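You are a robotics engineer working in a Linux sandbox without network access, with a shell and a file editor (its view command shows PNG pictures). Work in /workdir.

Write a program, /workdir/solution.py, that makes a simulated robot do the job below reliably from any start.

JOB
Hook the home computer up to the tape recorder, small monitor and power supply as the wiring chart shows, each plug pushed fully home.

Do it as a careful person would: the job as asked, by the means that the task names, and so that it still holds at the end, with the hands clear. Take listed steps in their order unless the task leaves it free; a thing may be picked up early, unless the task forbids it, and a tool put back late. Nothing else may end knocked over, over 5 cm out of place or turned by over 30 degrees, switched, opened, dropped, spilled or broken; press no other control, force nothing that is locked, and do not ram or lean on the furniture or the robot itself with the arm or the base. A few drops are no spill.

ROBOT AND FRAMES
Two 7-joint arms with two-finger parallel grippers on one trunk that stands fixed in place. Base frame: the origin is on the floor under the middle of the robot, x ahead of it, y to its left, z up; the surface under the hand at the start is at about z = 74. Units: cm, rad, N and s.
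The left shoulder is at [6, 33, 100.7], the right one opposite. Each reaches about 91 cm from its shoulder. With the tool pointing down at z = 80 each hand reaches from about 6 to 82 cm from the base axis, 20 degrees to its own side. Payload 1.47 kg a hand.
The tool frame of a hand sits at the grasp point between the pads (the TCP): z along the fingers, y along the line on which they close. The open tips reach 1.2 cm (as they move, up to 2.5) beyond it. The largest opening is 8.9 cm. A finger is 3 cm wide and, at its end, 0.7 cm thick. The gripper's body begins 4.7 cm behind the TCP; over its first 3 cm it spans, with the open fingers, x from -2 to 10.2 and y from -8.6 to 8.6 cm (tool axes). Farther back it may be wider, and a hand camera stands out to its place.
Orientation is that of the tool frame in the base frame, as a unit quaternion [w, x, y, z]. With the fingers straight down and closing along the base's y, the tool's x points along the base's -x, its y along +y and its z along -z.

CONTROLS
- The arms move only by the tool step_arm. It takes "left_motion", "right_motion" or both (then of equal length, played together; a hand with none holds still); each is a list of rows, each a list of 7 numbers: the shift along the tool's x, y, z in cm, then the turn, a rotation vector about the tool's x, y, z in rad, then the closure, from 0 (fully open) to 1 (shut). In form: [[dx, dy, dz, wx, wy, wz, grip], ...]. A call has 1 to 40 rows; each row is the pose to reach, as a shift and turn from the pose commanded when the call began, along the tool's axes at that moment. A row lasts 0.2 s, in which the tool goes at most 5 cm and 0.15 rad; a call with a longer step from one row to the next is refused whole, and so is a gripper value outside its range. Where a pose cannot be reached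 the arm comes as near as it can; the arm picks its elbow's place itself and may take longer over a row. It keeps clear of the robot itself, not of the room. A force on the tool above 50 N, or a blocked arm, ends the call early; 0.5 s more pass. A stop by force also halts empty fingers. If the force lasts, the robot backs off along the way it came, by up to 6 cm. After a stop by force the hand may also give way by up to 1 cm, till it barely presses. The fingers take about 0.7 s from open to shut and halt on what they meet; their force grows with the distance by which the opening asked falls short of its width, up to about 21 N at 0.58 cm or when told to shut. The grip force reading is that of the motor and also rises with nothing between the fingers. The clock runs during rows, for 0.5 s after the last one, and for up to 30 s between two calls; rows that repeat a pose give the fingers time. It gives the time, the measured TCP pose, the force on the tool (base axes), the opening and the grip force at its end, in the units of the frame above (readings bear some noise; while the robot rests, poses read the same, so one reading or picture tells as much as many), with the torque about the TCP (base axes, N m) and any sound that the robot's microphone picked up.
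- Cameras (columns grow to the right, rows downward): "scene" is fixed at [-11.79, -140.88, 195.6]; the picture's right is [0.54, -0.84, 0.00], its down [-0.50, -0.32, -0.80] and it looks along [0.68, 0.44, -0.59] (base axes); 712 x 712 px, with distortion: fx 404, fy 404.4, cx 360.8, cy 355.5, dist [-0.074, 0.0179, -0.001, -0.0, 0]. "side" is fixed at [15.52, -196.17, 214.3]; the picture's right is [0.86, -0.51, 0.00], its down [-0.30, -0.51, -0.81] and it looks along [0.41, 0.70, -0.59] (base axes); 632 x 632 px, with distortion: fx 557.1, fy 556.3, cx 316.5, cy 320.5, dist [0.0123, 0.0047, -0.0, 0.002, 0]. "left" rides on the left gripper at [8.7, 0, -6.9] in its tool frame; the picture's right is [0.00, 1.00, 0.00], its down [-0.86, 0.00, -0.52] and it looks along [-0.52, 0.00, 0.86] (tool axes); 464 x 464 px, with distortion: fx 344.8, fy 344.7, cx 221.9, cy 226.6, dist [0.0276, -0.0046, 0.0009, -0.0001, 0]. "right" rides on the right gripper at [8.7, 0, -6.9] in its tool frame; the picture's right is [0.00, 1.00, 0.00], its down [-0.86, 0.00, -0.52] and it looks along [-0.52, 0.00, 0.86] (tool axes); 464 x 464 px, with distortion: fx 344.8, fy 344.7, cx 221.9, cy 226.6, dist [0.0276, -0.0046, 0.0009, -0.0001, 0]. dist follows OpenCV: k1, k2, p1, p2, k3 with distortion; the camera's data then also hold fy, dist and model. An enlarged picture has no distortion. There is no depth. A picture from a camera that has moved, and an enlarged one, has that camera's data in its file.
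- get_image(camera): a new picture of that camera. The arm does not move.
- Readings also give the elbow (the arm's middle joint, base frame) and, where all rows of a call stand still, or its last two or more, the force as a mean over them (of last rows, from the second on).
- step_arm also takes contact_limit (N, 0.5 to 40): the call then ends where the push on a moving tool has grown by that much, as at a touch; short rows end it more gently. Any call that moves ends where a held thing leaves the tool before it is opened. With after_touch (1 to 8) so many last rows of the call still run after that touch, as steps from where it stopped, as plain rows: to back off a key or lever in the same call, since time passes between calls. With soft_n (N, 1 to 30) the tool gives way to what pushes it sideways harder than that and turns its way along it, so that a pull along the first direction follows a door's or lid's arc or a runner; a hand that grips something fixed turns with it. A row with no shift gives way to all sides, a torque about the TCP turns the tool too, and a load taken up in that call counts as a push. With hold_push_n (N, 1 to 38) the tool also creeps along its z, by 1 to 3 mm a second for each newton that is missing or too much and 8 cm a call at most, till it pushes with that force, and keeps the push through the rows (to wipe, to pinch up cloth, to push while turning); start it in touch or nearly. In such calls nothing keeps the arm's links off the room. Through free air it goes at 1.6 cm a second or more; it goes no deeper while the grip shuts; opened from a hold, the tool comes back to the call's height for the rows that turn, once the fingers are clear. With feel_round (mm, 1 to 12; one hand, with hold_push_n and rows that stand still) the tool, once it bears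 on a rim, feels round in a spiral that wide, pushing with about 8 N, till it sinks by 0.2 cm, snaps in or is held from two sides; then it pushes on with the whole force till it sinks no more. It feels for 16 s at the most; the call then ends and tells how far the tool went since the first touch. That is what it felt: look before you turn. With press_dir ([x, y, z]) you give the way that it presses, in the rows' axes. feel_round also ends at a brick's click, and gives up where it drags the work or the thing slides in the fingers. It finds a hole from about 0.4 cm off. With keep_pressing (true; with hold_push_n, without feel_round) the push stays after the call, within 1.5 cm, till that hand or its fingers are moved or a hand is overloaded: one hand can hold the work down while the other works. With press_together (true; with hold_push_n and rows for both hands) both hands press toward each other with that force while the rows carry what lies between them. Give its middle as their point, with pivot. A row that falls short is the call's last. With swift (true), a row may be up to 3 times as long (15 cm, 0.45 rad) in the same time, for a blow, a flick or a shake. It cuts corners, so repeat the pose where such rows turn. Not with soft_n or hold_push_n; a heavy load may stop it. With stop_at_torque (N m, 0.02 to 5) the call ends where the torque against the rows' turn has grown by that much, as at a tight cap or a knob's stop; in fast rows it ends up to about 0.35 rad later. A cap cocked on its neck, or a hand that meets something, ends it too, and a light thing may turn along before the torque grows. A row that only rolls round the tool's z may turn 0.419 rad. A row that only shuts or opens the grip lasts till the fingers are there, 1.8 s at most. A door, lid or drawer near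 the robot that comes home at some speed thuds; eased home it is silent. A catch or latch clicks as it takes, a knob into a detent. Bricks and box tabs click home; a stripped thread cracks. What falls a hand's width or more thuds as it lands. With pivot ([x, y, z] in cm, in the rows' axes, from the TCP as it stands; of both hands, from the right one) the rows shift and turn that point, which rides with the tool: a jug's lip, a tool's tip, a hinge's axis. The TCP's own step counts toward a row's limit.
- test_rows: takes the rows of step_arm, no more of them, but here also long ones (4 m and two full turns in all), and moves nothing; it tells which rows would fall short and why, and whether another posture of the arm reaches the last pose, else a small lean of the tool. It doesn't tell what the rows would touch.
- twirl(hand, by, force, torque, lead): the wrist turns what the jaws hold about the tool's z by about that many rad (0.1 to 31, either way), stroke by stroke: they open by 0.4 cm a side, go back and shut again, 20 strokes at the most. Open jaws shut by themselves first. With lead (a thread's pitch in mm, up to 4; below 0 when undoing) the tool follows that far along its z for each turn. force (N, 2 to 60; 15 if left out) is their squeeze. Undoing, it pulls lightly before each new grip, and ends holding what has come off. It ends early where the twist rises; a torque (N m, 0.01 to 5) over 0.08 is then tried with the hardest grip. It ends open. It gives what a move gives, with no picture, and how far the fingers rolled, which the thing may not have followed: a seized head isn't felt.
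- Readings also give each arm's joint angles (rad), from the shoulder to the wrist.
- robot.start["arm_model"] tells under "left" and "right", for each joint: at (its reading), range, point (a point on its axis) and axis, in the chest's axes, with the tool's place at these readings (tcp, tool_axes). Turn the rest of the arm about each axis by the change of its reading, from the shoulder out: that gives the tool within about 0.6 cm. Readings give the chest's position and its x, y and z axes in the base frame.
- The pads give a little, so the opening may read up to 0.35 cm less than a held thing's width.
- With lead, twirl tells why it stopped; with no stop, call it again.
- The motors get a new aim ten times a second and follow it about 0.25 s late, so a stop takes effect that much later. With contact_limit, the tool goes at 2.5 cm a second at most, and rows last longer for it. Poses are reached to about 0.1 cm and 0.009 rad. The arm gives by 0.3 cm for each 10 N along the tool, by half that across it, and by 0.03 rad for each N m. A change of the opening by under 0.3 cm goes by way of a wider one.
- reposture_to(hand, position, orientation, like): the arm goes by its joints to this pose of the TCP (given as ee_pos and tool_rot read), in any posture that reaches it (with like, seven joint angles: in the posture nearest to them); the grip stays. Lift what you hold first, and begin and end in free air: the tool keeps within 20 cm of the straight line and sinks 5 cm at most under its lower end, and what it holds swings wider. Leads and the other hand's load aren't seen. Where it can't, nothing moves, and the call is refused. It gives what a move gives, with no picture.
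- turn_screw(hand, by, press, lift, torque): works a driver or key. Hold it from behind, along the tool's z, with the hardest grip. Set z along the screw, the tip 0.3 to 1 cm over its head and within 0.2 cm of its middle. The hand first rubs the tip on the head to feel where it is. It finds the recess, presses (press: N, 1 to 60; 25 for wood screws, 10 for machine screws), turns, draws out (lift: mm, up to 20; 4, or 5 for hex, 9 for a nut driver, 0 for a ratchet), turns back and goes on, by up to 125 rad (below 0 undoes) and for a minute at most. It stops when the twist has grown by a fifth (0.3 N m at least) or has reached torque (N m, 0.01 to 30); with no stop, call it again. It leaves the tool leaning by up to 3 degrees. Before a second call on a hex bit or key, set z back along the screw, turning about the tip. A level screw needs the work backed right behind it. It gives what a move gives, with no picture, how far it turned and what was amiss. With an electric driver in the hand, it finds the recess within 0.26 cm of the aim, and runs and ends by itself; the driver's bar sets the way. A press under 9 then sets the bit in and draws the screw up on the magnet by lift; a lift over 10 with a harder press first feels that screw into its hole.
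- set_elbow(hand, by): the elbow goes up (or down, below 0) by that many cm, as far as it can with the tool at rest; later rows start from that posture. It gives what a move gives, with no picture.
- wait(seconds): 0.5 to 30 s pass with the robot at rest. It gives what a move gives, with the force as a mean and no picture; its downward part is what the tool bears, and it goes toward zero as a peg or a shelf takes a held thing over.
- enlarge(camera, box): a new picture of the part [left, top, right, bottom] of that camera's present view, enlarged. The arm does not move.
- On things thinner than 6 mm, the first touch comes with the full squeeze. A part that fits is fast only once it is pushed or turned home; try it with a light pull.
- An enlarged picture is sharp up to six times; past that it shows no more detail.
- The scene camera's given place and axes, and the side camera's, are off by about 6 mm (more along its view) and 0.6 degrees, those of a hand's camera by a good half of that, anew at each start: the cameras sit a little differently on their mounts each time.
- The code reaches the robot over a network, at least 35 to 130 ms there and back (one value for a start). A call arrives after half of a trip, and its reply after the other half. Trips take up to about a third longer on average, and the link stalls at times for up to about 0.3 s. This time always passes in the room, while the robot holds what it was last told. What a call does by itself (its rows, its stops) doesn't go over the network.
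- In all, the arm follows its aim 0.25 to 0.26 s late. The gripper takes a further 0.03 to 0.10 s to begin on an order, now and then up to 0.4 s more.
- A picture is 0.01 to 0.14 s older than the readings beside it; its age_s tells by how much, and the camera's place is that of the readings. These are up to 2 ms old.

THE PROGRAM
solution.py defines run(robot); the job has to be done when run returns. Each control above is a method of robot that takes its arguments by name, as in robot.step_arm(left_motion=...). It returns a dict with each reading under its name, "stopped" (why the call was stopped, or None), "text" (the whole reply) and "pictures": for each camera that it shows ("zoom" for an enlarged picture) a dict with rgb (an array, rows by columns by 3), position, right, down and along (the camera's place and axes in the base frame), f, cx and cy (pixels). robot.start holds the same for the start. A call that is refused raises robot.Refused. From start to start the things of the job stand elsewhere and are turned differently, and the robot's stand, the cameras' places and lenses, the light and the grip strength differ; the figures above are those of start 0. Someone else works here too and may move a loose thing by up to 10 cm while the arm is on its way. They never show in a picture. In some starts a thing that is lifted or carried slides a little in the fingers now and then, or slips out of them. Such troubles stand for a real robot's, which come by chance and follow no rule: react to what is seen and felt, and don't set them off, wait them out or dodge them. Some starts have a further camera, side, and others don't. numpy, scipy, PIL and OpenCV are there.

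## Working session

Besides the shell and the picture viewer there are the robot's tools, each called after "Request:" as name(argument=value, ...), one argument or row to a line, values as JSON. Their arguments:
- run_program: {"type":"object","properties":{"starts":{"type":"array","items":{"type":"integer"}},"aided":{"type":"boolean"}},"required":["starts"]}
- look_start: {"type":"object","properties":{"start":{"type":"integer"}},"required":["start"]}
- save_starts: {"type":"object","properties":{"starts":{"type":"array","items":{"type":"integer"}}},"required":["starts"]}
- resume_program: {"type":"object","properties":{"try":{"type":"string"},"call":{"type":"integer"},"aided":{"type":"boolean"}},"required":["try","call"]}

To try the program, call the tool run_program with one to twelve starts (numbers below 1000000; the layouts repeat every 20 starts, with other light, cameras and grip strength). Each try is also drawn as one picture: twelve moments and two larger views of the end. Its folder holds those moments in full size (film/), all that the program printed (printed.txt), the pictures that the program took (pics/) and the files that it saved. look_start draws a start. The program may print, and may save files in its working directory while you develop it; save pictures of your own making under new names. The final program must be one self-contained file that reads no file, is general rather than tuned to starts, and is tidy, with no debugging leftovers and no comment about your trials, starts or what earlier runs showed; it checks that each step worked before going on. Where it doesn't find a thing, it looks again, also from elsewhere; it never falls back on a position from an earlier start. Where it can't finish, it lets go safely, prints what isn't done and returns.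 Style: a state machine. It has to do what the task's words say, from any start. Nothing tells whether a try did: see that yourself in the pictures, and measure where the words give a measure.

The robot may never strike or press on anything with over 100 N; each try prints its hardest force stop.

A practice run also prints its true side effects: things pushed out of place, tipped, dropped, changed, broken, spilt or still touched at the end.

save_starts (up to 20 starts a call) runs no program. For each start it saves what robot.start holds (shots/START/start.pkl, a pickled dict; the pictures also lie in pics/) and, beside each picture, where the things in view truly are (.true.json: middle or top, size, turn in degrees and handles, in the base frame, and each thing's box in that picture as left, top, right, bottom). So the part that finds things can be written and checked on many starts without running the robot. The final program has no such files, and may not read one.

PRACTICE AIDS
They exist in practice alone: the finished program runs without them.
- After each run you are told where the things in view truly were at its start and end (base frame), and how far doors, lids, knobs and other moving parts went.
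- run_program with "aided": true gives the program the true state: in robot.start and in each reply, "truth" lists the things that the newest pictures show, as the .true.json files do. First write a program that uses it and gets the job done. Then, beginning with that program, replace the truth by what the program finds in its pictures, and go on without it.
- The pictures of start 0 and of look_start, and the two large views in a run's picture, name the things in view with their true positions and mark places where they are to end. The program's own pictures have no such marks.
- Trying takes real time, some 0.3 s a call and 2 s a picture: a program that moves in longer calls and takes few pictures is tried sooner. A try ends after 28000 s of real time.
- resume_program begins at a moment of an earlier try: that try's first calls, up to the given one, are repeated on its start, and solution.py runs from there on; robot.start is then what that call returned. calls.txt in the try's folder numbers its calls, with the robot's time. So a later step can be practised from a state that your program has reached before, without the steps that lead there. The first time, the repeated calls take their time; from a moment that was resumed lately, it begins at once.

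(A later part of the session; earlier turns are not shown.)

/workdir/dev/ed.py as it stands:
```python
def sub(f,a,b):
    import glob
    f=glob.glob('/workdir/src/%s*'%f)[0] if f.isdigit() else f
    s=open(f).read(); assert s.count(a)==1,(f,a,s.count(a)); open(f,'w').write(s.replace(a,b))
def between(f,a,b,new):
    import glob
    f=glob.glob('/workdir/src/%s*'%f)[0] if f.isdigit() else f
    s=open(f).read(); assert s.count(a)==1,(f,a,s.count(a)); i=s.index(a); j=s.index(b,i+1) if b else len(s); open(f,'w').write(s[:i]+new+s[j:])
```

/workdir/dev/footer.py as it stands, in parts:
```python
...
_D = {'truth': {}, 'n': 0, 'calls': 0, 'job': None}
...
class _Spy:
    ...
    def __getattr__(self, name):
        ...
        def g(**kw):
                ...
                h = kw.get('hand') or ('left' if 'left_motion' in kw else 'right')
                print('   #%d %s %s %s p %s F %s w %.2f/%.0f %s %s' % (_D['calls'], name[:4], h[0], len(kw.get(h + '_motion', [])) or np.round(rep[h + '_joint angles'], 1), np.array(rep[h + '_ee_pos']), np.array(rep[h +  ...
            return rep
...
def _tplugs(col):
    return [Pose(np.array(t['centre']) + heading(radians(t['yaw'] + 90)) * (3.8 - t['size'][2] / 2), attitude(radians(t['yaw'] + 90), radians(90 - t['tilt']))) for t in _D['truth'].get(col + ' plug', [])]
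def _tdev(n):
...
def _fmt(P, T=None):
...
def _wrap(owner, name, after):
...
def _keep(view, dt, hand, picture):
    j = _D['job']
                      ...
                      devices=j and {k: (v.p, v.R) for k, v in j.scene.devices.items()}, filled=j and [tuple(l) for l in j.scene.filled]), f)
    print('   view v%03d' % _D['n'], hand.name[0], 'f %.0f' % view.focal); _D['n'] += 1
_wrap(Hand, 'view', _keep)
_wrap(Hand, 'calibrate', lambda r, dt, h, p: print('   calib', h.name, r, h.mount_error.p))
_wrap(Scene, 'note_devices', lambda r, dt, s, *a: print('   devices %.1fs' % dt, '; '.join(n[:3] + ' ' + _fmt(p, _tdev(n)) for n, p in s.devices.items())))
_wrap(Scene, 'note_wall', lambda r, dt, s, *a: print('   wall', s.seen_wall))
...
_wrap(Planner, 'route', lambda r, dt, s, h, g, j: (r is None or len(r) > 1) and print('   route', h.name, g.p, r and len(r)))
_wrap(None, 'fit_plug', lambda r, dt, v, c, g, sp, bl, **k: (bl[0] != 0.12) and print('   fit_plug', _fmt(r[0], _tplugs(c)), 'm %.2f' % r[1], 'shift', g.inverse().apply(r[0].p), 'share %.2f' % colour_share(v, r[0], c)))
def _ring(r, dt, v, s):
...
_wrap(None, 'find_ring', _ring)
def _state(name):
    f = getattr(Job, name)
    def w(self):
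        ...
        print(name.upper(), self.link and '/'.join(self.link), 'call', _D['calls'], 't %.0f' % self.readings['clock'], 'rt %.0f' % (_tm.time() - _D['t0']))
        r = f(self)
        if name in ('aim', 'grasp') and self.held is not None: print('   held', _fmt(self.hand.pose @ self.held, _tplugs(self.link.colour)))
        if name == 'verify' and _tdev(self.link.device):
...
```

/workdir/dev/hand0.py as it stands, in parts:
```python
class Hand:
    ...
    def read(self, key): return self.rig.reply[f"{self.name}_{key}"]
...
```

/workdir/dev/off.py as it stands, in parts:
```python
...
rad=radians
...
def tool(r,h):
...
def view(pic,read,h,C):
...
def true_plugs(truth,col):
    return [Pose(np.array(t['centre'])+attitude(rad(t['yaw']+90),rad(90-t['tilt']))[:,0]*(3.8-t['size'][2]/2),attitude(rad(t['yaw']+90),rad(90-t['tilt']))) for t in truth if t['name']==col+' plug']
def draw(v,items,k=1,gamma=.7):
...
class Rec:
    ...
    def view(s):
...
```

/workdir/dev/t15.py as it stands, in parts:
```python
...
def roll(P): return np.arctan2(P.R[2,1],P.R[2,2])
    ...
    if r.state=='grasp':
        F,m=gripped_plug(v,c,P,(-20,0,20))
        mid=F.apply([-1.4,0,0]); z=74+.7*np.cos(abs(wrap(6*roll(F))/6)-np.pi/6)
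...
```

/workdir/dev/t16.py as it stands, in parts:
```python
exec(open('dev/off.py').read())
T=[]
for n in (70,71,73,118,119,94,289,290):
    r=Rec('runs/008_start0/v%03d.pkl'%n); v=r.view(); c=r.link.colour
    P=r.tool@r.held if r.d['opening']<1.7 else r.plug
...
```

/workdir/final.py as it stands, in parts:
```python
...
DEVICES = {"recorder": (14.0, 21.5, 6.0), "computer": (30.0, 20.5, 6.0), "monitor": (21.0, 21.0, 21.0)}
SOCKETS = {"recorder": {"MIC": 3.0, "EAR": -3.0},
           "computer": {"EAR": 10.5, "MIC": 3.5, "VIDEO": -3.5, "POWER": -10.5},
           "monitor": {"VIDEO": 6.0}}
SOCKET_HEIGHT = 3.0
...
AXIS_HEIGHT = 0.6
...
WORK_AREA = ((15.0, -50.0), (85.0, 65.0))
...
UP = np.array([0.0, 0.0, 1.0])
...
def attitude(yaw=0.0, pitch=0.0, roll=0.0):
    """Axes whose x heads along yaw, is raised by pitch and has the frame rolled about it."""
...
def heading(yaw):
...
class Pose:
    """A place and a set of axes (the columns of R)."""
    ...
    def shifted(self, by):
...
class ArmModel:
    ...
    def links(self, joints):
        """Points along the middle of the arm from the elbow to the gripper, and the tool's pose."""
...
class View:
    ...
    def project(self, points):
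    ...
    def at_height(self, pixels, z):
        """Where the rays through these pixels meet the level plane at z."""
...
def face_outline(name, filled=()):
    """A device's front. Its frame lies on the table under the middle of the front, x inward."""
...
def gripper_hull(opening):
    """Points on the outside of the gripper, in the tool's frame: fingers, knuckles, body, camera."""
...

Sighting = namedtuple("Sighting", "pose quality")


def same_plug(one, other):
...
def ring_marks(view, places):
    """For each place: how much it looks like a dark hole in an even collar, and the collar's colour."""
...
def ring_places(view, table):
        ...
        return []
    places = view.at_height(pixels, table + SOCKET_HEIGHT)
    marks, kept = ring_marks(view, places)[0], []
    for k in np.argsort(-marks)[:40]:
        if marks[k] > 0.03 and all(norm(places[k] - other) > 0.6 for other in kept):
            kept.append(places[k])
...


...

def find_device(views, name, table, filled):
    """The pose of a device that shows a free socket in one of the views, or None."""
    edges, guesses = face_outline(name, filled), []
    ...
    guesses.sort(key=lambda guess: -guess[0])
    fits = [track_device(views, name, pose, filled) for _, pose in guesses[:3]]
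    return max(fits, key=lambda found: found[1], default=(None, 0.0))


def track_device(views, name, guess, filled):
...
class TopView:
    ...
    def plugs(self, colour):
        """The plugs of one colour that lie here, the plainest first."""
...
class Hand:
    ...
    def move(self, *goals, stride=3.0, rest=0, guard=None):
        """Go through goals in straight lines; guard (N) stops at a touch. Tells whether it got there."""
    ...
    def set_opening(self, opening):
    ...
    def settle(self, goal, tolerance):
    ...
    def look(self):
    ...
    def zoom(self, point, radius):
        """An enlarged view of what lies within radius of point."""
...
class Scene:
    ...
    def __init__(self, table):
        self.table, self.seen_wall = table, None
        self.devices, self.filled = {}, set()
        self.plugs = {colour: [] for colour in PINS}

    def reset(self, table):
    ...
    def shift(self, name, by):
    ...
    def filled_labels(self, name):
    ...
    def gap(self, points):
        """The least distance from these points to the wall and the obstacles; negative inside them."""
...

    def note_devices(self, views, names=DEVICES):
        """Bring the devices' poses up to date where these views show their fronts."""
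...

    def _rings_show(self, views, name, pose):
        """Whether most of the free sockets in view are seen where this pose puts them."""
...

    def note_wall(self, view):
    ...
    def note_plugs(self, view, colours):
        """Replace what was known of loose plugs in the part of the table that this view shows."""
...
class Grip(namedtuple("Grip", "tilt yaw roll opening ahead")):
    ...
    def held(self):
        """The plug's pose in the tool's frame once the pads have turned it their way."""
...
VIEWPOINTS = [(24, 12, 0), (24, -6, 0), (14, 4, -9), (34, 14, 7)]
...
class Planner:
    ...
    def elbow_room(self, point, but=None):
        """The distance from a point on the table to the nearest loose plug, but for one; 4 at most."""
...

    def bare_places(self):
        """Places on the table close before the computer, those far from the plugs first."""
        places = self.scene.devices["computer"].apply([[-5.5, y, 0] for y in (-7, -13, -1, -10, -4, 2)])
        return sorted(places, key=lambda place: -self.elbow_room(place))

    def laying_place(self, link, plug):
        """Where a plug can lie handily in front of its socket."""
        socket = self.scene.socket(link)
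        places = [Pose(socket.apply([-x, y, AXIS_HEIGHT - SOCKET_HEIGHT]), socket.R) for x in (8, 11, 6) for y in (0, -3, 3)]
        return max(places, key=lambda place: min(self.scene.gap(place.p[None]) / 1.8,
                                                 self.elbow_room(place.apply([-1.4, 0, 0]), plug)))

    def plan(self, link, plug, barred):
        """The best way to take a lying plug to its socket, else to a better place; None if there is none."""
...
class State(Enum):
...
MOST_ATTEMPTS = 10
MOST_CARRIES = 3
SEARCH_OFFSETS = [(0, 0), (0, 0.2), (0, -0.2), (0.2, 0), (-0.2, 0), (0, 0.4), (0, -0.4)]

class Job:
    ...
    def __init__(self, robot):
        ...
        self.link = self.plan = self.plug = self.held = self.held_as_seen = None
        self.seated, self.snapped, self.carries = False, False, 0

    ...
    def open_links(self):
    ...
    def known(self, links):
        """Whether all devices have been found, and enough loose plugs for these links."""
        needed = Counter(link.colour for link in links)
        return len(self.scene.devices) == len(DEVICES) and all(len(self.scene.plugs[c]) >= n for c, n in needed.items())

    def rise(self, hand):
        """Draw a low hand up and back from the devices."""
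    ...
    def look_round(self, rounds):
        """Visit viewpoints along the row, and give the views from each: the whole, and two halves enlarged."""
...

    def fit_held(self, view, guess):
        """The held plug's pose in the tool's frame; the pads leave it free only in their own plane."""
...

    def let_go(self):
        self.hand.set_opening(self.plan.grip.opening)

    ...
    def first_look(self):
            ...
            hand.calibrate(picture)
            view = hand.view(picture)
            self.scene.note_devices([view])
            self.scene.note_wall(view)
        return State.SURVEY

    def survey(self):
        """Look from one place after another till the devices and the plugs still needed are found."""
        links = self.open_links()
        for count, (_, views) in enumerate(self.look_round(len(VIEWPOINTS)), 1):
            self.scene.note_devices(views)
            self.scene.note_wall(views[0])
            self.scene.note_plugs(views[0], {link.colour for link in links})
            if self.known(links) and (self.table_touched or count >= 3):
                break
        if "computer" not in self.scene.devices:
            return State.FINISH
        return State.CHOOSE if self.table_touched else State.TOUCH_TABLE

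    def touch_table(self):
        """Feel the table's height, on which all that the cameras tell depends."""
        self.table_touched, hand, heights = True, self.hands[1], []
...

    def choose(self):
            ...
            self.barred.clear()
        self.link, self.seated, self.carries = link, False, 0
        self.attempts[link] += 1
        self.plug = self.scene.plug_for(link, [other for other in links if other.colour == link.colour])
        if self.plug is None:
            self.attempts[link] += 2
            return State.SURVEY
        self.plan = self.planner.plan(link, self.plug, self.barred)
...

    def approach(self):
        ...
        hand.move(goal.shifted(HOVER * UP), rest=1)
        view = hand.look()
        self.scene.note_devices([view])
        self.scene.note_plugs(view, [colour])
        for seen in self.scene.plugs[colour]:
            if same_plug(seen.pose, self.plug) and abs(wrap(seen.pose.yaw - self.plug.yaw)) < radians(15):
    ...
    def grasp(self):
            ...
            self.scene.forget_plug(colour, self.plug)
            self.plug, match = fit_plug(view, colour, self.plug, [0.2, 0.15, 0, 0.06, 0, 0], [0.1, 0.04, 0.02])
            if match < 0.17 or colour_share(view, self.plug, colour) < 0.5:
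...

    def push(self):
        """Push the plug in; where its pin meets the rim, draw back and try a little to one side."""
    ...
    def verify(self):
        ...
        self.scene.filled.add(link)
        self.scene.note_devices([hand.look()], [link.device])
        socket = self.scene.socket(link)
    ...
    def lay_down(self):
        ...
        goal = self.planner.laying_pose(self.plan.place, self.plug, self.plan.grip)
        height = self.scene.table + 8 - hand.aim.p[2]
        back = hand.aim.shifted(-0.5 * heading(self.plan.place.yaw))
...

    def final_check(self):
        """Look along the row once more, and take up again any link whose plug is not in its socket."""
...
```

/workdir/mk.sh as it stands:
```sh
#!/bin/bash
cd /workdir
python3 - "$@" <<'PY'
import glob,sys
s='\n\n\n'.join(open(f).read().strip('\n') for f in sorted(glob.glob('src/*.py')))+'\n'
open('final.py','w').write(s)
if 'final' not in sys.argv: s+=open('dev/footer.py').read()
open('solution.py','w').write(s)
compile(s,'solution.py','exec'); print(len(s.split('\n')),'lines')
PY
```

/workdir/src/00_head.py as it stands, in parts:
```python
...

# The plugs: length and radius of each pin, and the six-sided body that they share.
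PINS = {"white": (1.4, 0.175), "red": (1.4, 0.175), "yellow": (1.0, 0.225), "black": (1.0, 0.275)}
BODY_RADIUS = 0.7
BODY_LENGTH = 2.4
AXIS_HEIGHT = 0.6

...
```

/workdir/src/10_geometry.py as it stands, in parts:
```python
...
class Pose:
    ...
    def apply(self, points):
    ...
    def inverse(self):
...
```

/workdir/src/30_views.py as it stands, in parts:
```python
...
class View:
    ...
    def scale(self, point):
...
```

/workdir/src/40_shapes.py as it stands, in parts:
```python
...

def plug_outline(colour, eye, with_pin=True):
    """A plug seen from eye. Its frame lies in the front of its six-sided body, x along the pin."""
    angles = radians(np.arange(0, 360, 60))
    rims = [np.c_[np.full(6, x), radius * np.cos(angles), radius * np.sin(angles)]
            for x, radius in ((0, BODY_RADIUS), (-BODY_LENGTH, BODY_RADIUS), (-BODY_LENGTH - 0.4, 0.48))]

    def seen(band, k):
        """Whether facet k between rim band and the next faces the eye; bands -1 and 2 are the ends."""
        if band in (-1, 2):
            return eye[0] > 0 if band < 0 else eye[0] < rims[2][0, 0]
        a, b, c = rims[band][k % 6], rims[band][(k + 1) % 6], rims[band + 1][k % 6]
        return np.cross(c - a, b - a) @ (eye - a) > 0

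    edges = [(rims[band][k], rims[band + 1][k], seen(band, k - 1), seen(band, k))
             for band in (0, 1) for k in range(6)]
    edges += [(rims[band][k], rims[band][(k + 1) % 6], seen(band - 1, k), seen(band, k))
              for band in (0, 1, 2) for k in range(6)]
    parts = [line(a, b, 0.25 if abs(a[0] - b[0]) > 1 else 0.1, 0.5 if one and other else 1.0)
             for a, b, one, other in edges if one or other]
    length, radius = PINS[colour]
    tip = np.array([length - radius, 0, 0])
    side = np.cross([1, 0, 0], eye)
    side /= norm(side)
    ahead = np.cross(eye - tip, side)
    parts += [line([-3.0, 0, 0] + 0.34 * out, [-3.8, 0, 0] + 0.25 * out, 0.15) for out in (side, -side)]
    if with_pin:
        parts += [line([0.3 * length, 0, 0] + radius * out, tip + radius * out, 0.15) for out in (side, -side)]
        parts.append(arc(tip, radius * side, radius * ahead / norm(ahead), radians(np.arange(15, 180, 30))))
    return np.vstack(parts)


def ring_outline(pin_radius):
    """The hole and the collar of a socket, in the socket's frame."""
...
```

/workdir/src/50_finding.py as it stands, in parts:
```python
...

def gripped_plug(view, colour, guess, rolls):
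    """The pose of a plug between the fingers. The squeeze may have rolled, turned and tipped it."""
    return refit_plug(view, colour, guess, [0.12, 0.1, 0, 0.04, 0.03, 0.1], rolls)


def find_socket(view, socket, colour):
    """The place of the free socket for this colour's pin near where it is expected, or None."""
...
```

View /workdir/view/a.png

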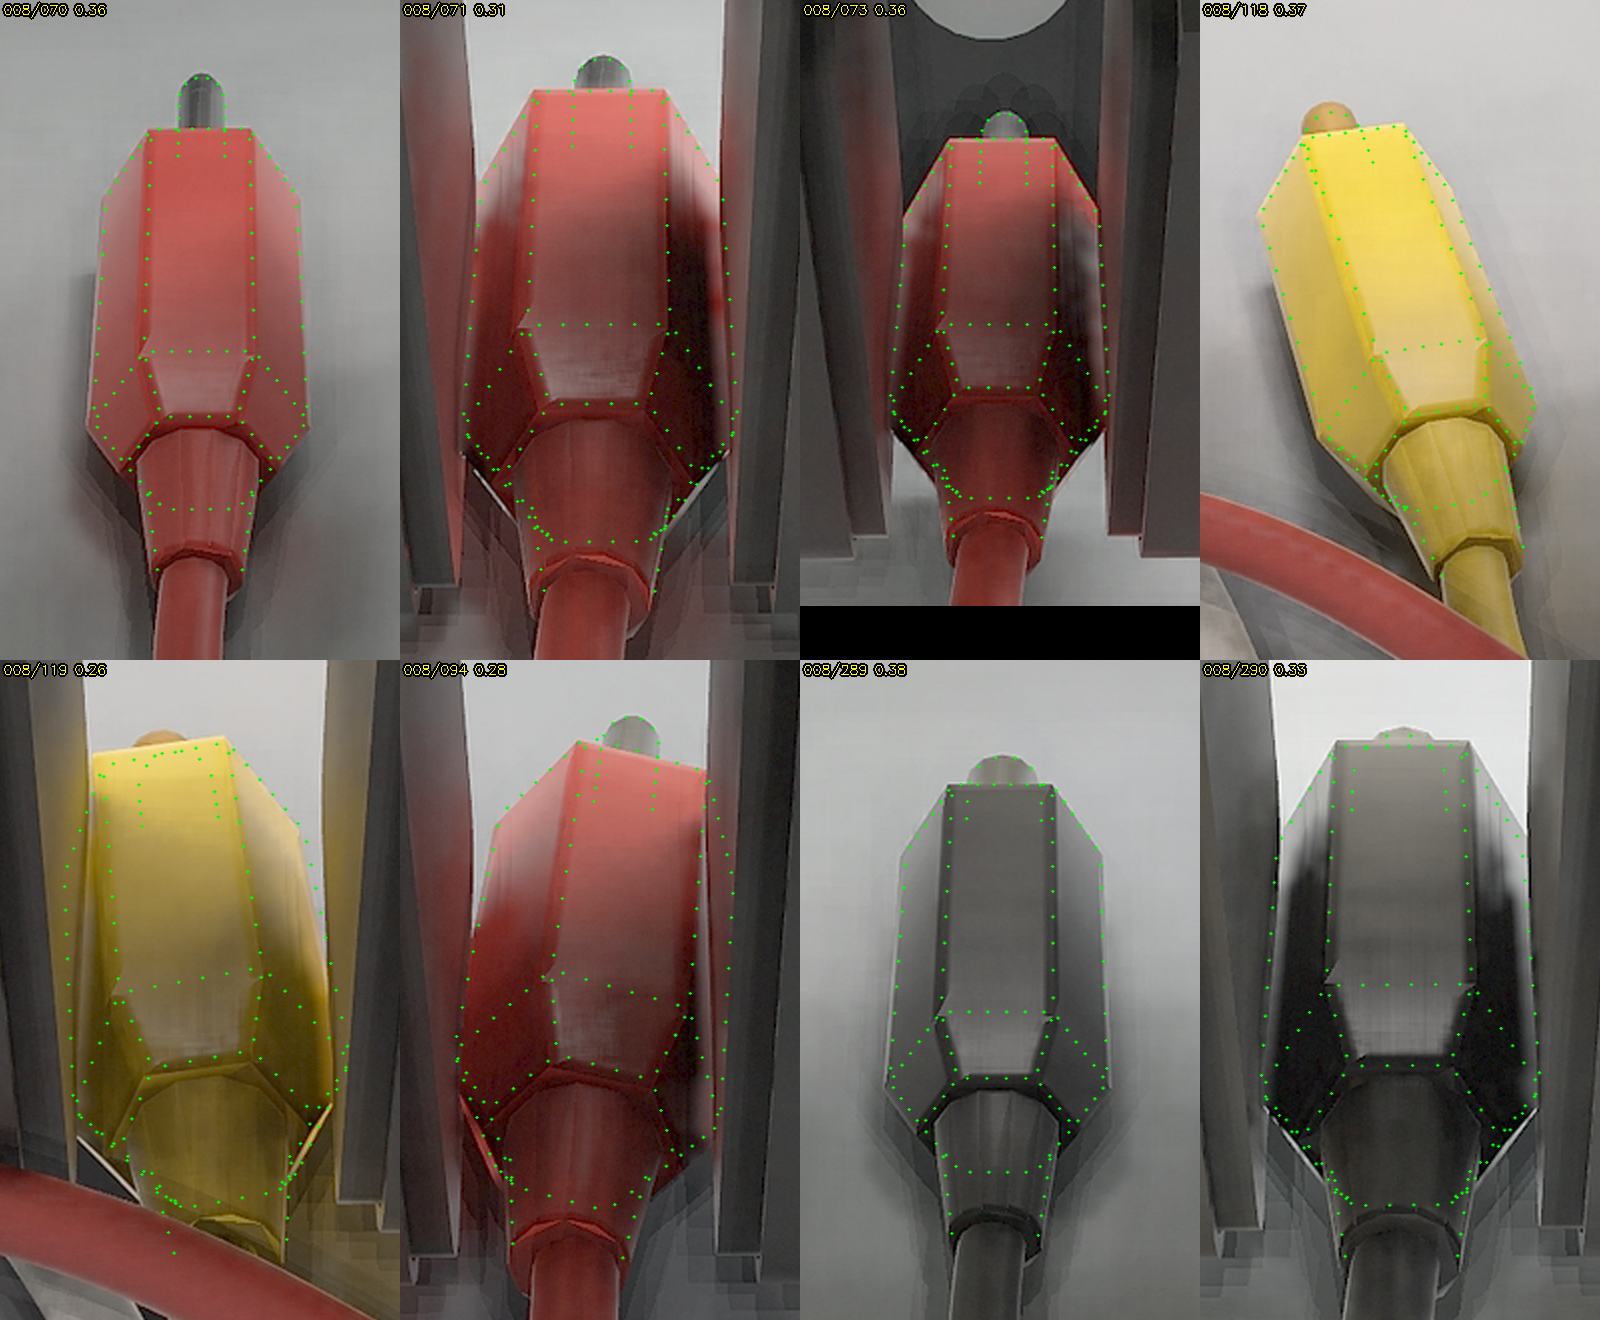

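```bash
cd /workdir && python3 - <<'EOF'
exec(open('dev/ed.py').read())
between('40','def plug_outline','def ring_outline','''def plug_outline(colour, eye, with_pin=True):
    """A plug seen from eye. Its frame lies in the front of its six-sided body, x along the pin."""
    angles = radians(np.arange(0, 420, 60))
    front, shoulder, rear = (np.c_[np.full(7, x), radius * np.cos(angles), radius * np.sin(angles)] for x, radius in BODY)
    flank, taper = (np.sum(np.cross(b - a, np.roll(a, -1, 0) - a) * (eye - a), 1)[:6] > 0
                    for a, b in ((front, shoulder), (shoulder, rear)))
    parts = []
    for k in range(6):
        for a, b, faces, spacing in ((front, shoulder, flank, 0.25), (shoulder, rear, taper, 0.1)):
            if faces[k - 1] or faces[k]:
                parts.append(line(a[k], b[k], spacing, 0.5 if faces[k - 1] and faces[k] else 1.0))
        for rim, shown in ((front, flank[k] or eye[0] > 0), (shoulder, flank[k] != taper[k]), (rear, flank[k] and taper[k])):
            if shown:
                parts.append(line(rim[k], rim[k + 1], 0.1))
    side = np.cross([1, 0, 0], eye)
    side /= norm(side)
    top = np.cross(side, [1, 0, 0])
    parts += [line(*([x, 0, 0] + radius * out for x, radius in BOOT), 0.15) for out in (side, -side)]
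    parts += [arc([x, 0, 0], radius * side, radius * top, radians(np.arange(15, 180, 25)), 0.7) for x, radius in BOOT]
    if with_pin:
        length, radius = PINS[colour]
        tip = np.array([length - radius, 0, 0])
        ahead = np.cross(eye - tip, side)
        pin = np.vstack([line(radius * out, tip + radius * out, 0.15) for out in (side, -side)]
                        + [arc(tip, radius * side, radius * ahead / norm(ahead), radians(np.arange(10, 180, 20)))])
        over_body = pin[:, :3] + (eye - pin[:, :3]) * (pin[:, :1] / np.maximum(pin[:, :1] - eye[0], 0.1))
        parts.append(pin[over_body @ top > 0.68])
    return np.vstack(parts)


''')
sub('00','''# The plugs: length and radius of each pin, and the six-sided body that they share.''','''# The plugs: length and radius of each pin; place and radius of the rims of the body and the boot.''')
sub('00','''BODY_RADIUS = 0.7
BODY_LENGTH = 2.4
''','''BODY = [(0.0, 0.7), (-2.4, 0.7), (-2.8, 0.5)]
BOOT = [(-2.8, 0.42), (-3.8, 0.28)]
''')
EOF
cat > dev/t17.py <<'EOF'
exec(open('dev/off.py').read())
from scipy.optimize import minimize
V=[]
for n in (70,71,73,76,77,79,195,196,198,118,289,290,292,301,302,12,13,15,28,29,31,46,47,49):
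    r=Rec('runs/008_start0/v%03d.pkl'%n); v=r.view(); c=r.link.colour
    P=r.tool@r.held if r.d['opening']<1.7 else r.plug
    T=min(true_plugs(r.truth,c),key=lambda t:norm(t.p-P.p)); T.p[2]=P.p[2]
    V.append([v,c,refit_plug(v,c,T,[.1,.06,0,.02,0,0.03])[0],T])
def score(v,c,P,E=None):
    E=plug_outline(c,P.inverse().apply(v.camera.p)); X=P.apply(E[:,:3]); k=v.shows(X)
    return (v.edge_strength(X[k],E[k,3:6]@P.R.T,.015*v.scale(P.p))@E[k,6])/E[k,6].sum()
def setp(q):
    BODY[:]=[(0,q[0]),(q[1],q[0]),(q[2],q[3])]; BOOT[:]=[(q[4],q[5]),(q[6],q[7])]
q=np.array([.7,-2.4,-2.8,.5,-2.8,.42,-3.8,.28])
for it in range(3):
    for i in range(8):
        ds=np.arange(-4,5)*(.03 if q[i]<0 else .015); s=[]
        for d in ds:
            w=q.copy(); w[i]+=d; setp(w); s.append(np.mean([score(*x[:3]) for x in V]))
        q[i]+=ds[np.argmax(s)]; setp(q)
    for x in V: x[2]=fit_plug(x[0],x[1],x[2],[.05,.03,0,.01,0,.03],[.025,.015])[0]
    print(q.round(3),max(s),'x err',np.mean([x[3].inverse().apply(x[2].p) for x in V],0))
F=[fit_plug(x[0],x[1],x[2],[.1,.03,0,.01,0.03,.03],[.025,.015])[0] for x in V]
print(np.degrees([f.pitch for f in F]).round(1))
EOF
time python3 dev/t17.py
```

```text
[ 0.71 -2.28 -2.83  0.5  -2.74  0.42 -3.8   0.28] 0.42442997825113066 x err [ 0.06 -0.    0.  ]
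[ 0.71 -2.34 -2.83  0.5  -2.74  0.42 -3.8   0.28] 0.4441979663554507 x err [ 0.06 -0.    0.  ]
[ 0.71 -2.34 -2.86  0.5  -2.74  0.42 -3.8   0.28] 0.44656047658967596 x err [ 0.07 -0.    0.  ]
[ 0.4 -0.2  0.6  0.1 -0.5 -0.5  0.2  0.2  0.3 -0.2 -0.7 -0.9 -0.5 -0.1 -0.6  0.6  0.  -0.   0.6  0.4  0.4  0.4  0.8  0.5]
real	0m38.215s
user	0m22.271s
sys	0m15.544s
```

```bash
cd /workdir && python3 - <<'EOF'
exec(open('dev/ed.py').read())
sub('00','''BODY = [(0.0, 0.7), (-2.4, 0.7), (-2.8, 0.5)]
BOOT = [(-2.8, 0.42), (-3.8, 0.28)]''','''BODY = [(0.0, 0.71), (-2.35, 0.71), (-2.85, 0.5)]
BOOT = [(-2.75, 0.42), (-3.8, 0.28)]''')
sub('50','''    return refit_plug(view, colour, guess, [0.12, 0.1, 0, 0.04, 0.03, 0.1], rolls)''','''    return refit_plug(view, colour, guess, [0.12, 0.12, 0, 0.05, 0.03, 0.1], rolls)''')
sub('dev/t15.py','(-20,0,20)','(-24,-12,0,12,24)')
EOF
export OMP_NUM_THREADS=1 OPENBLAS_NUM_THREADS=1; time python3 dev/t15.py '008*' | sed 's/  */ /g'
```

```text
008/013 whi 1.45 m0.47 roll 1 pitch 0.5/ 0 tip [1.42 0.05 0.04] yaw -0.1 | m0.54 shift [-0.01 0.03 0. ] rear 0.05 dp -0.7 tip [1.43 0. 0.01]
008/019 whi 1.43 m0.47 roll -1 pitch 0.5/ 0 tip [1.41 0.04 0.03] yaw -0.2 | 
008/023 whi 1.41 m0.44 roll 1 pitch 0.5/ 0 tip [ 1.44 -0.05 0.03] yaw -0.6 | m0.32 shift [-0.35 0.01 -0. ] rear 0.38 dp 3.0 tip [1.45 0.06 0.45]
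008/029 whi 1.44 m0.47 roll 0 pitch 0.5/ 0 tip [1.43 0.06 0.03] yaw -0.1 | m0.53 shift [ 0.08 -0.02 -0. ] rear 0.08 dp -0.3 tip [1.42 0.03 0.03]
008/035 whi 1.44 m0.46 roll 1 pitch 0.4/ 0 tip [1.53 0.06 0.03] yaw -0.4 | m0.54 shift [-0.04 0. 0. ] rear 0.04 dp 0.0 tip [ 1.48 -0. -0.02]
008/041 whi 1.43 m0.45 roll 0 pitch 0.3/ 0 tip [ 1.43 -0.04 0.02] yaw -0.3 | m0.50 shift [ 0.03 0.01 -0. ] rear 0.03 dp 0.1 tip [ 1.48 0.04 -0.03]
008/047 whi 1.45 m0.45 roll 2 pitch 0.8/ 0 tip [ 1.47 -0. 0.06] yaw -0.3 | m0.51 shift [-0.08 0. 0. ] rear 0.08 dp -0.0 tip [ 1.52 -0.03 -0. ]
008/053 whi 1.34 m0.48 roll -9 pitch 0.6/ 0 tip [ 1.5 0. -0.02] yaw -0.7 | m0.48 shift [-0.09 0. 0. ] rear 0.10 dp -0.7 tip [ 1.51 -0.03 0.01]
008/059 whi 1.35 m0.48 roll -8 pitch 0.6/ 0 tip [ 1.46 0.03 -0.02] yaw -0.2 | m0.51 shift [-0.1 0.01 0. ] rear 0.11 dp -0.9 tip [ 1.5 -0.06 0.08]
008/065 whi 1.36 m0.45 roll 10 pitch 0.6/ 0 tip [ 1.49 0.03 -0.01] yaw -0.6 | m0.46 shift [-0.07 0.01 0. ] rear 0.07 dp -0.5 tip [ 1.47 -0.01 0.02]
008/071 red 1.46 m0.44 roll 2 pitch -0.0/ 0 tip [ 1.47 -0.03 0.01] yaw 0.2 | m0.50 shift [ 0.09 -0.06 0. ] rear 0.11 dp 0.2 tip [ 1.48 -0. -0.02]
008/077 red 1.44 m0.41 roll 2 pitch -0.4/ 0 tip [ 1.49 0.04 -0. ] yaw -0.5 | m0.49 shift [ 0.01 -0.02 0. ] rear 0.02 dp 0.2 tip [1.48 0. 0. ]
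008/083 red 1.44 m0.41 roll 3 pitch -0.2/ 0 tip [ 1.5 -0.02 0.01] yaw 0.1 | m0.41 shift [-0.01 0.06 0. ] rear 0.18 dp 3.5 tip [ 1.5 -0.02 0.09]
008/089 red 1.42 m0.41 roll 3 pitch -0.3/ 0 tip [1.55 0.05 0.01] yaw 0.1 | 
008/094 red 1.35 m0.40 roll 15 pitch 0.8/ 0 tip [1.43 0.02 0.02] yaw -0.1 | m0.48 shift [ 0.02 -0.03 0. ] rear 0.05 dp -0.4 tip [1.45 0. 0.13]
008/100 red 1.36 m0.46 roll 15 pitch 0.4/ 0 tip [ 1.39 -0.03 -0. ] yaw -0.7 | 
008/104 red 1.26 m0.42 roll -28 pitch -5.6/ 8 tip [ 1.63 -0.23 -0.88] yaw -4.9 | m0.42 shift [-0.01 -0.06 0. ] rear 0.12 dp 2.7 tip [ 1.66 -0.13 -0.75]
008/110 red 1.36 m0.45 roll -12 pitch 0.3/ 0 tip [ 1.44 -0.07 -0.02] yaw -0.2 | m0.46 shift [0.01 0.01 0. ] rear 0.05 dp -1.0 tip [ 1.4 -0.04 0.02]
008/119 yel 1.33 m0.36 roll -4 pitch 0.9/-1 tip [ 1.04 -0.02 0.11] yaw -0.5 | m0.50 shift [-0.08 -0.04 0. ] rear 0.08 dp -0.3 tip [ 1.04 -0.02 0.11]
008/125 yel 1.36 m0.45 roll 13 pitch -0.5/ 0 tip [ 1.02 0.12 -0.05] yaw 0.9 | m0.48 shift [-0.06 -0.03 0. ] rear 0.07 dp 0.2 tip [ 1.04 0.05 -0. ]
008/131 yel 1.33 m0.44 roll -17 pitch -0.3/ 1 tip [ 1.06 -0.06 -0.07] yaw -1.0 | m0.51 shift [-0. 0. 0.] rear 0.01 dp -0.2 tip [ 1.13 -0. -0.16]
008/137 yel 1.38 m0.44 roll -11 pitch 0.1/ 0 tip [ 1.07 -0. -0.03] yaw -1.0 | m0.49 shift [ 0.07 -0.03 0. ] rear 0.10 dp 0.6 tip [ 1.06 -0. -0.03]
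008/161 whi 1.28 m0.40 roll 32 pitch 2.5/-3 tip [1.54 0.05 0.06] yaw 1.0 | m0.43 shift [ 0.36 -0.03 0. ] rear 0.39 dp 2.1 tip [1.45 0.04 0.05]
008/167 whi 1.34 m0.47 roll 16 pitch 1.5/ 0 tip [ 1.47 -0.04 0.05] yaw -0.7 | m0.49 shift [0.01 0.01 0. ] rear 0.03 dp -0.5 tip [ 1.49 -0.04 0.09]
008/173 whi 1.42 m0.50 roll 9 pitch 0.0/ 1 tip [ 1.53 0.01 -0.09] yaw 0.4 | 
008/177 whi 1.41 m0.47 roll 1 pitch 0.1/ 0 tip [ 1.51 -0.03 0.02] yaw -0.6 | m0.47 shift [ 0.1 -0.04 0. ] rear 0.11 dp -0.4 tip [ 1.39 -0.04 -0.05]
008/183 whi 1.45 m0.46 roll 1 pitch 0.3/ 0 tip [ 1.43 -0.04 0.02] yaw 0.0 | m0.50 shift [0.04 0.05 0. ] rear 0.07 dp 0.4 tip [ 1.47 -0.05 0.03]
008/190 red 1.35 m0.41 roll 15 pitch 2.2/-2 tip [ 1.6 -0.01 0.18] yaw -0.3 | m0.52 shift [-0.1 -0. -0. ] rear 0.11 dp -0.4 tip [ 1.56 -0.08 0.21]
008/196 red 1.42 m0.44 roll 2 pitch 0.2/ 0 tip [ 1.54 -0.03 0.03] yaw -0.2 | m0.51 shift [-0.01 -0. 0. ] rear 0.02 dp -0.4 tip [ 1.54 -0.08 -0.06]
008/202 red 1.43 m0.43 roll 2 pitch 0.2/ 0 tip [ 1.52 -0.07 0.03] yaw -0.2 | m0.51 shift [-0.01 0.02 0. ] rear 0.03 dp -0.1 tip [ 1.44 -0.07 0.03]
008/208 red 1.42 m0.43 roll 1 pitch 0.4/ 0 tip [ 1.6 -0.04 0.03] yaw -0.6 | m0.50 shift [-0.07 -0. 0. ] rear 0.07 dp -0.4 tip [1.6 0.01 0. ]
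008/215 red 1.36 m0.41 roll 9 pitch 0.4/ 0 tip [ 1.58 0.01 -0.03] yaw -0.4 | m0.46 shift [0. 0.04 0. ] rear 0.03 dp 0.0 tip [ 1.47 -0.05 -0.05]
008/221 red 1.31 m0.46 roll 21 pitch 1.2/ 1 tip [1.45 0. 0.01] yaw -0.0 | m0.45 shift [-0.04 -0.04 0. ] rear 0.08 dp -1.6 tip [1.46 0.06 0.03]
008/227 red 1.25 m0.42 roll 30 pitch 1.4/-1 tip [1.51 0.08 0.12] yaw 0.1 | m0.45 shift [-0.02 -0.08 -0. ] rear 0.05 dp -1.5 tip [1.56 0.06 0.03]
008/266 bla 1.44 m0.39 roll 2 pitch -1.0/ 0 tip [ 1.01 0.02 -0.03] yaw -0.4 | m0.45 shift [0.1 0.01 0. ] rear 0.20 dp 3.5 tip [ 1.05 -0.04 -0.01]
008/272 bla 1.37 m0.47 roll -11 pitch -1.0/ 0 tip [ 1.04 0.02 -0.08] yaw -1.3 | m0.42 shift [ 0.08 -0.02 0. ] rear 0.11 dp 1.0 tip [ 1.05 0.04 -0.1 ]
008/278 bla 1.43 m0.41 roll -4 pitch 0.0/-1 tip [1.04 0.05 0.08] yaw 0.7 | m0.44 shift [-0.2 0.08 0. ] rear 0.23 dp -2.5 tip [ 1.08 -0.01 0.02]
008/284 bla 1.43 m0.41 roll -4 pitch -0.5/-1 tip [ 1.09 -0.05 0.05] yaw -1.4 | m0.43 shift [-0.12 -0. 0. ] rear 0.13 dp -0.8 tip [ 1.07 -0.1 0.02]
008/290 bla 1.43 m0.41 roll -1 pitch -1.0/ 0 tip [ 1.09 0.03 -0.03] yaw 0.0 | m0.37 shift [-0.23 -0.07 0. ] rear 0.26 dp -2.2 tip [ 1.11 -0.02 0. ]
008/296 bla 1.44 m0.42 roll 4 pitch -0.9/ 0 tip [ 1.03 0.09 -0.01] yaw 0.4 | m0.45 shift [ 0. -0.01 0. ] rear 0.03 dp 0.6 tip [ 1.11 -0.01 -0.04]
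008/302 bla 1.47 m0.41 roll -5 pitch -1.0/ 0 tip [ 1.07 -0.08 -0.01] yaw -0.1 | m0.41 shift [-0.02 0.04 0. ] rear 0.05 dp -0.2 tip [ 1.13 -0.06 -0.08]
008/308 bla 1.43 m0.43 roll -1 pitch -1.3/ 0 tip [ 1.13 -0. -0.04] yaw 0.4 | m0.37 shift [0.02 0.04 0. ] rear 0.03 dp -0.1 tip [ 1.14 0.03 -0.11]
008/314 bla 1.41 m0.44 roll -4 pitch -0.8/ 0 tip [ 1.06 0.06 -0. ] yaw 0.3 | 
008/318 bla 1.43 m0.42 roll -3 pitch -0.7/ 0 tip [ 1.02 -0.04 -0.01] yaw -0.0 | m0.46 shift [ 0.1 -0.02 0. ] rear 0.12 dp 1.5 tip [ 1.1 -0.02 -0.07]
real	1m40.655s
user	1m18.632s
sys	0m17.007s
```

```bash
cd /workdir && python3 - <<'EOF'
exec(open('dev/ed.py').read())
sub('dev/off.py',"attitude(rad(t['yaw']+90),rad(90-t['tilt']))[:,0]*(3.8-t['size'][2]/2),attitude(rad(t['yaw']+90),rad(90-t['tilt'])))","attitude(rad(t['yaw']+90),rad(t['tilt']-90))[:,0]*(3.8-t['size'][2]/2),attitude(rad(t['yaw']+90),rad(t['tilt']-90)))")
sub('dev/footer.py',"heading(radians(t['yaw'] + 90)) * (3.8 - t['size'][2] / 2), attitude(radians(t['yaw'] + 90), radians(90 - t['tilt'])))","attitude(radians(t['yaw'] + 90), radians(t['tilt'] - 90))[:, 0] * (3.8 - t['size'][2] / 2), attitude(radians(t['yaw'] + 90), radians(t['tilt'] - 90)))")

between('50','def gripped_plug','def find_socket','''def gripped_plug(view, colour, guess, table):
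    """The pose of a plug just gripped on the table. The squeeze may have rolled, turned and tipped it."""
    pose, match = refit_plug(view, colour, guess, GRIP_LEEWAY, (-24, -12, 0, 12, 24))
    angles = radians(np.arange(0, 360, 60))
    corners = pose.apply([[x, radius * np.cos(a), radius * np.sin(a)] for x, radius in BODY for a in angles])
    middle = pose.apply([-1.4, 0, 0])
    return pose.shifted(view.at_height(view.project(middle), middle[2] + table - corners[:, 2].min()) - middle), match


def has_slid(view, colour, expected):
    """Whether a held plug shows plainly elsewhere than it is expected."""
    unmoved = fit_plug(view, colour, expected, np.array(GRIP_LEEWAY) / 5, [0.02])[1]
    pose, match = refit_plug(view, colour, expected, GRIP_LEEWAY)
    ends = [[0, 0, 0], [-2.8, 0, 0]]
    return match < 0.2 or (match > unmoved + 0.04 and norm(pose.apply(ends) - expected.apply(ends), axis=1).max() > 0.16)


''')
sub('50','Sighting = namedtuple("Sighting", "pose quality")\n','Sighting = namedtuple("Sighting", "pose quality")\nGRIP_LEEWAY = [0.12, 0.12, 0, 0.05, 0.03, 0.1]\n')
sub('50','''    places = view.at_height(pixels, table + SOCKET_HEIGHT)
    marks, kept = ring_marks(view, places)[0], []
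''','''    places = view.at_height(pixels, table + SOCKET_HEIGHT)
    within = ((places[:, :2] > WORK_AREA[0]) & (places[:, :2] < WORK_AREA[1])).all(1)
    marks, kept = ring_marks(view, places)[0] * within, []
''')
sub('50','''    """The pose of a device that shows a free socket in one of the views, or None."""''','''    """Poses at which a device may stand that shows a free socket in one of the views, with their match."""''')
sub('50','''    fits = [track_device(views, name, pose, filled) for _, pose in guesses[:3]]
    return max(fits, key=lambda found: found[1], default=(None, 0.0))
''','''    return [track_device(views, name, pose, filled) for _, pose in guesses[:3]]
''')
sub('50','def find_device(','def device_candidates(')

between('70','    def note_devices(','    def _rings_show','''    def _in_view(self, views, name):
        if name not in self.devices:
            return False
        front = self.devices[name].apply(face_outline(name, self.filled_labels(name))[:, :3])
        return max(view.shows(front).sum() for view in views) >= 45

    def track_devices(self, views, names=DEVICES):
        """Refine the poses of the devices that these views show about where they were."""
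        for name in names:
            if self._in_view(views, name):
                pose, match = track_device(views, name, self.devices[name], self.filled_labels(name))
                if match > 0.27 and self._rings_show(views, name, pose):
                    self.devices[name] = pose

    def find_devices(self, views):
        """Look for the devices anew. A find counts only with an end in view, as the sockets look alike."""
        for name, (width, _, _) in DEVICES.items():
            filled = self.filled_labels(name)
            ends = [[[0, side * (width / 2 + beyond), z] for z in (1, 5) for beyond in (-1, 1)] for side in (1, -1)]
            found = [(pose, match) for pose, match in device_candidates(views, name, self.table, filled)
                     if match > 0.3 and any(view.shows(pose.apply(ends)).all(1).any() for view in views)]
            if self._in_view(views, name):
                pose, match = track_device(views, name, self.devices[name], filled)
                found += [(pose, match + 0.02)] if match > 0.27 else []
                self.trust[name] *= 0.5
            for pose, match in found:
                if match > self.trust[name] and self._rings_show(views, name, pose):
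                    self.devices[name], self.trust[name] = pose, match

    def trusts(self, name):
        return self.trust[name] > 0.2

''')
sub('70','''        self.devices, self.filled = {}, set()
''','''        self.devices, self.filled = {}, set()
        self.trust = dict.fromkeys(DEVICES, 0.0)
''')
between('80','    def bare_places','    def plan(','''    def bare_places(self):
        """Places on the table before the monitor, those far from the plugs first."""
        places = self.scene.devices["monitor"].apply([[-x, y, 0] for x in (7, 10) for y in (0, 4, 8)])
        return sorted(places, key=lambda place: -self.elbow_room(place))

    def laying_place(self, link, plug):
        """A new place where a plug can lie handily in front of its socket."""
        socket = self.scene.socket(link)
        places = [Pose(socket.apply([-x, y, AXIS_HEIGHT - SOCKET_HEIGHT]), socket.R) for x in (8, 11, 6) for y in (0, -3, 3)]
        return max(places, key=lambda place: min(self.scene.gap(place.p[None]) / 1.8, 2 * norm(place.p - plug.p),
                                                 self.elbow_room(place.apply([-1.4, 0, 0]), plug)))

''')
f='90'
sub(f,'''        """Whether all devices have been found, and enough loose plugs for these links."""
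        needed = Counter(link.colour for link in links)
        return len(self.scene.devices) == len(DEVICES) and all(len(self.scene.plugs[c]) >= n for c, n in needed.items())
''','''        """Whether the devices of these links have been found, and enough loose plugs for them."""
        needed = Counter(link.colour for link in links)
        return all(self.scene.trusts(link.device) for link in links) and \\
            all(sum(plug.quality > 1 for plug in self.scene.plugs[colour]) >= n for colour, n in needed.items())
''')
between(f,'    def fit_held','    def let_go','')
sub(f,'''            view = hand.view(picture)
            self.scene.note_devices([view])
''','''            view = hand.view(picture)
            self.scene.find_devices([view])
''')
between(f,'        links = self.open_links()\n        for count','    def touch_table','''        links = self.open_links()
        wanted = [link for link in links if self.link is None or link.colour == self.link.colour]
        for count, (_, views) in enumerate(self.look_round(len(VIEWPOINTS)), 1):
            self.scene.find_devices(views)
            self.scene.note_wall(views[0])
            self.scene.note_plugs(views[0], {link.colour for link in links})
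            if self.known(wanted) and (self.link is not None or count >= 3):
                break
        if "computer" not in self.scene.devices:
            return State.FINISH
        return State.CHOOSE if self.table_touched or "monitor" not in self.scene.devices else State.TOUCH_TABLE

''')
sub(f,'''        if self.plug is None:
            self.attempts[link] += 2
''','''        if self.plug is None or not self.scene.trusts(link.device):
            self.attempts[link] += 1
''')
sub(f,'''        view = hand.look()
        self.scene.note_devices([view])
        self.scene.note_plugs(view, [colour])
''','''        view = hand.look()
        self.scene.track_devices([view])
        self.scene.note_plugs(view, [colour])
''')
between(f,'            self.plug, match = fit_plug(','    def push(self)','''            self.plug, match = refit_plug(view, colour, self.plug, [0.15, 0.12, 0, 0.05, 0, 0])
            if match < 0.2:
                return self.look_again()
        goal = self.plug @ grip.tool()
        if hand.move(goal.shifted(1.5 * UP), goal, stride=0.6, rest=1, guard=6):
            hand.settle(goal, 0.1)
        if hand.pose.p[2] - goal.p[2] < 0.5:
            hand.set_opening(0)
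        if not self.holding:
            self.barred.add(grip)
            self.let_go()
            return self.look_again()
        tool, squared = hand.pose, grip.held().R
        self.held = Pose(tool.inverse().apply(self.plug.apply([-1.4, 0, 0])) * [1, 0, 1] + 1.4 * squared[:, 0], squared)
        if self.seated:
            return State.PUSH
        if not self.plan.direct:
            return State.LAY_DOWN
        plug, match = gripped_plug(hand.zoom(self.plug.apply([-1.2, 0, 0]), 3.0), colour, tool @ self.held, self.scene.table)
        self.held_as_seen = tool.inverse() @ plug
        self.held = tool.inverse() @ Pose(plug.p, attitude(plug.yaw, plug.pitch))
        home = self.scene.socket(self.link) @ self.held.inverse()
        fit_to_go = match > 0.22 and abs(plug.pitch) < radians(4) and self.scene.gap(home.apply(gripper_hull(1.4))) > 0.03
        return State.CARRY if fit_to_go else State.LAY_DOWN

    def look_again(self):
        """Rise, and see how the plugs of the present colour lie now."""
        self.rise(self.hand)
        view = self.hand.look()
        self.scene.track_devices([view])
        self.scene.note_plugs(view, [self.link.colour])
        return State.CHOOSE

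    def carry(self):
        """Bring the plug to just before and below its socket, where the camera shows both."""
        hand, link = self.hand, self.link
        lifted = hand.aim.shifted((SOCKET_HEIGHT + 2) * UP)
        arrived = hand.move(lifted, self.before_socket(4.0, 2.6), stride=1.0, rest=1, guard=10)
        if arrived and self.holding:
            self.scene.track_devices([hand.look()], [link.device])
            arrived = hand.move(self.before_socket(1.5, -0.7), stride=0.7, rest=1, guard=6)
        if arrived and self.holding:
            return State.AIM
        if self.holding:
            self.scene.trust[link.device] = 0.0
        return State.LAY_DOWN

    def aim(self):
        """Measure where the socket is, and check that the plug has not slid in the fingers."""
        hand, link, socket = self.hand, self.link, self.scene.socket(self.link)
        view = hand.zoom((socket.p + (hand.pose @ self.held).apply([-2.5, 0, 0])) / 2, 3.6)
        place = find_socket(view, socket, link.colour)
        if place is None:
            self.scene.trust[link.device] = 0.0
            return State.LAY_DOWN
        self.scene.shift(link.device, place - socket.p)
        return State.LAY_DOWN if has_slid(view, link.colour, hand.pose @ self.held_as_seen) else State.PUSH

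''')
sub(f,'''    def let_go(self):''','''    def before_socket(self, gap, rise):
        """The tool's pose that holds the pin's tip this far before its socket and this far above it."""
        tip = Pose([-PINS[self.link.colour][0] - gap, 0, rise], np.eye(3))
        return self.scene.socket(self.link) @ tip @ self.held.inverse()

    def let_go(self):''')
sub(f,'self.scene.note_devices([hand.look()], [link.device])','self.scene.track_devices([hand.look()], [link.device])')
between(f,'        height = self.scene.table + 8','    def final_check','''        if self.holding:
            back = hand.aim.shifted(-0.5 * heading(self.plan.place.yaw))
            lifted = back.shifted((goal.p[2] + 5 - back.p[2]) * UP)
            hand.move(back, lifted, goal.shifted(4 * UP), goal.shifted(0.8 * UP), stride=1.0, guard=10)
        if self.holding:
            hand.move(Pose([*hand.aim.p[:2], goal.p[2]], hand.aim.R), stride=0.3, guard=4)
        self.let_go()
        return self.look_again()

''')
sub(f,'''            self.scene.note_devices(views)
            for link in''','''            self.scene.find_devices(views)
            for link in''')
sub(f,'MOST_CARRIES = 3\n','')
sub(f,'self.seated, self.snapped, self.carries = False, False, 0','self.seated = self.snapped = False')
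sub(f,'self.link, self.seated, self.carries = link, False, 0','self.link, self.seated = link, False')

f='dev/footer.py'
sub(f,"_wrap(Scene, 'note_devices', lambda r, dt, s, *a: print('   devices %.1fs' % dt, '; '.join(n[:3] + ' ' + _fmt(p, _tdev(n)) for n, p in s.devices.items())))",
"""_wrap(Scene, 'find_devices', lambda r, dt, s, *a: print('   devices %.1fs' % dt, '; '.join(n[:3] + ' ' + _fmt(p, _tdev(n)) + ' q%.2f' % s.trust[n] for n, p in s.devices.items())))
_wrap(Scene, 'track_devices', lambda r, dt, s, *a: print('   track', [_fmt(p, _tdev(n)) for n, p in s.devices.items() if n == _D['job'].link.device]))""")
between(f,"_wrap(None, 'fit_plug'","def _state","""_wrap(None, 'refit_plug', lambda r, dt, v, c, g, *a, **k: print('   refit %.1fs' % dt, _fmt(r[0], _tplugs(c)), 'm %.2f' % r[1], 'shift', g.inverse().apply(r[0].p), 'pitch %.1f roll %.0f' % (np.degrees(r[0].pitch), np.degrees(np.arctan2(r[0].R[2, 1], r[0].R[2, 2])))))
_wrap(None, 'has_slid', lambda r, *a: r and print('   SLID'))
def _ring(r, dt, v, s, c):
    l = _D['job'].link; T = _tdev(l.device)
    print('   ring', r, r is not None and s.inverse().apply(r), 'true err', T and r is not None and T.inverse().apply(r) - [0, SOCKETS[l.device][l.label], 3])
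_wrap(None, 'find_socket', _ring)
_wrap(None, 'seated_plug', lambda r, dt, v, s, c: print('   seated', r and s.inverse().apply(r.p)))
""")
sub(f,"        r = f(self)\n","        if name != 'finish' and (_D['calls'] > _LIMIT or sum(self.attempts.values()) - len(self.attempts) > _RETRIES): print('DEV ABORT'); return State.FINISH\n        r = f(self)\n")
sub(f,"_D = {","_LIMIT, _RETRIES = 480, 7\n_D = {")
sub(f,"rep['stopped'] or '', extra or ''))","(rep['stopped'] or '').split(';')[0], [e for e in extra if not e.startswith('stopped')] or ''))")
sub(f,"    print('   view v%03d' % _D['n'], hand.name[0], 'f %.0f' % view.focal); _D['n'] += 1","    print('   v%03d' % _D['n'], end=''); _D['n'] += 1")
EOF
./mk.sh && python3 -c "import solution" && python3 -m pyflakes final.py 2>&1 | head; grep -n "note_devices\|find_device(" final.py
```

```text
1515 lines
python3.13: No module named pyflakes
```

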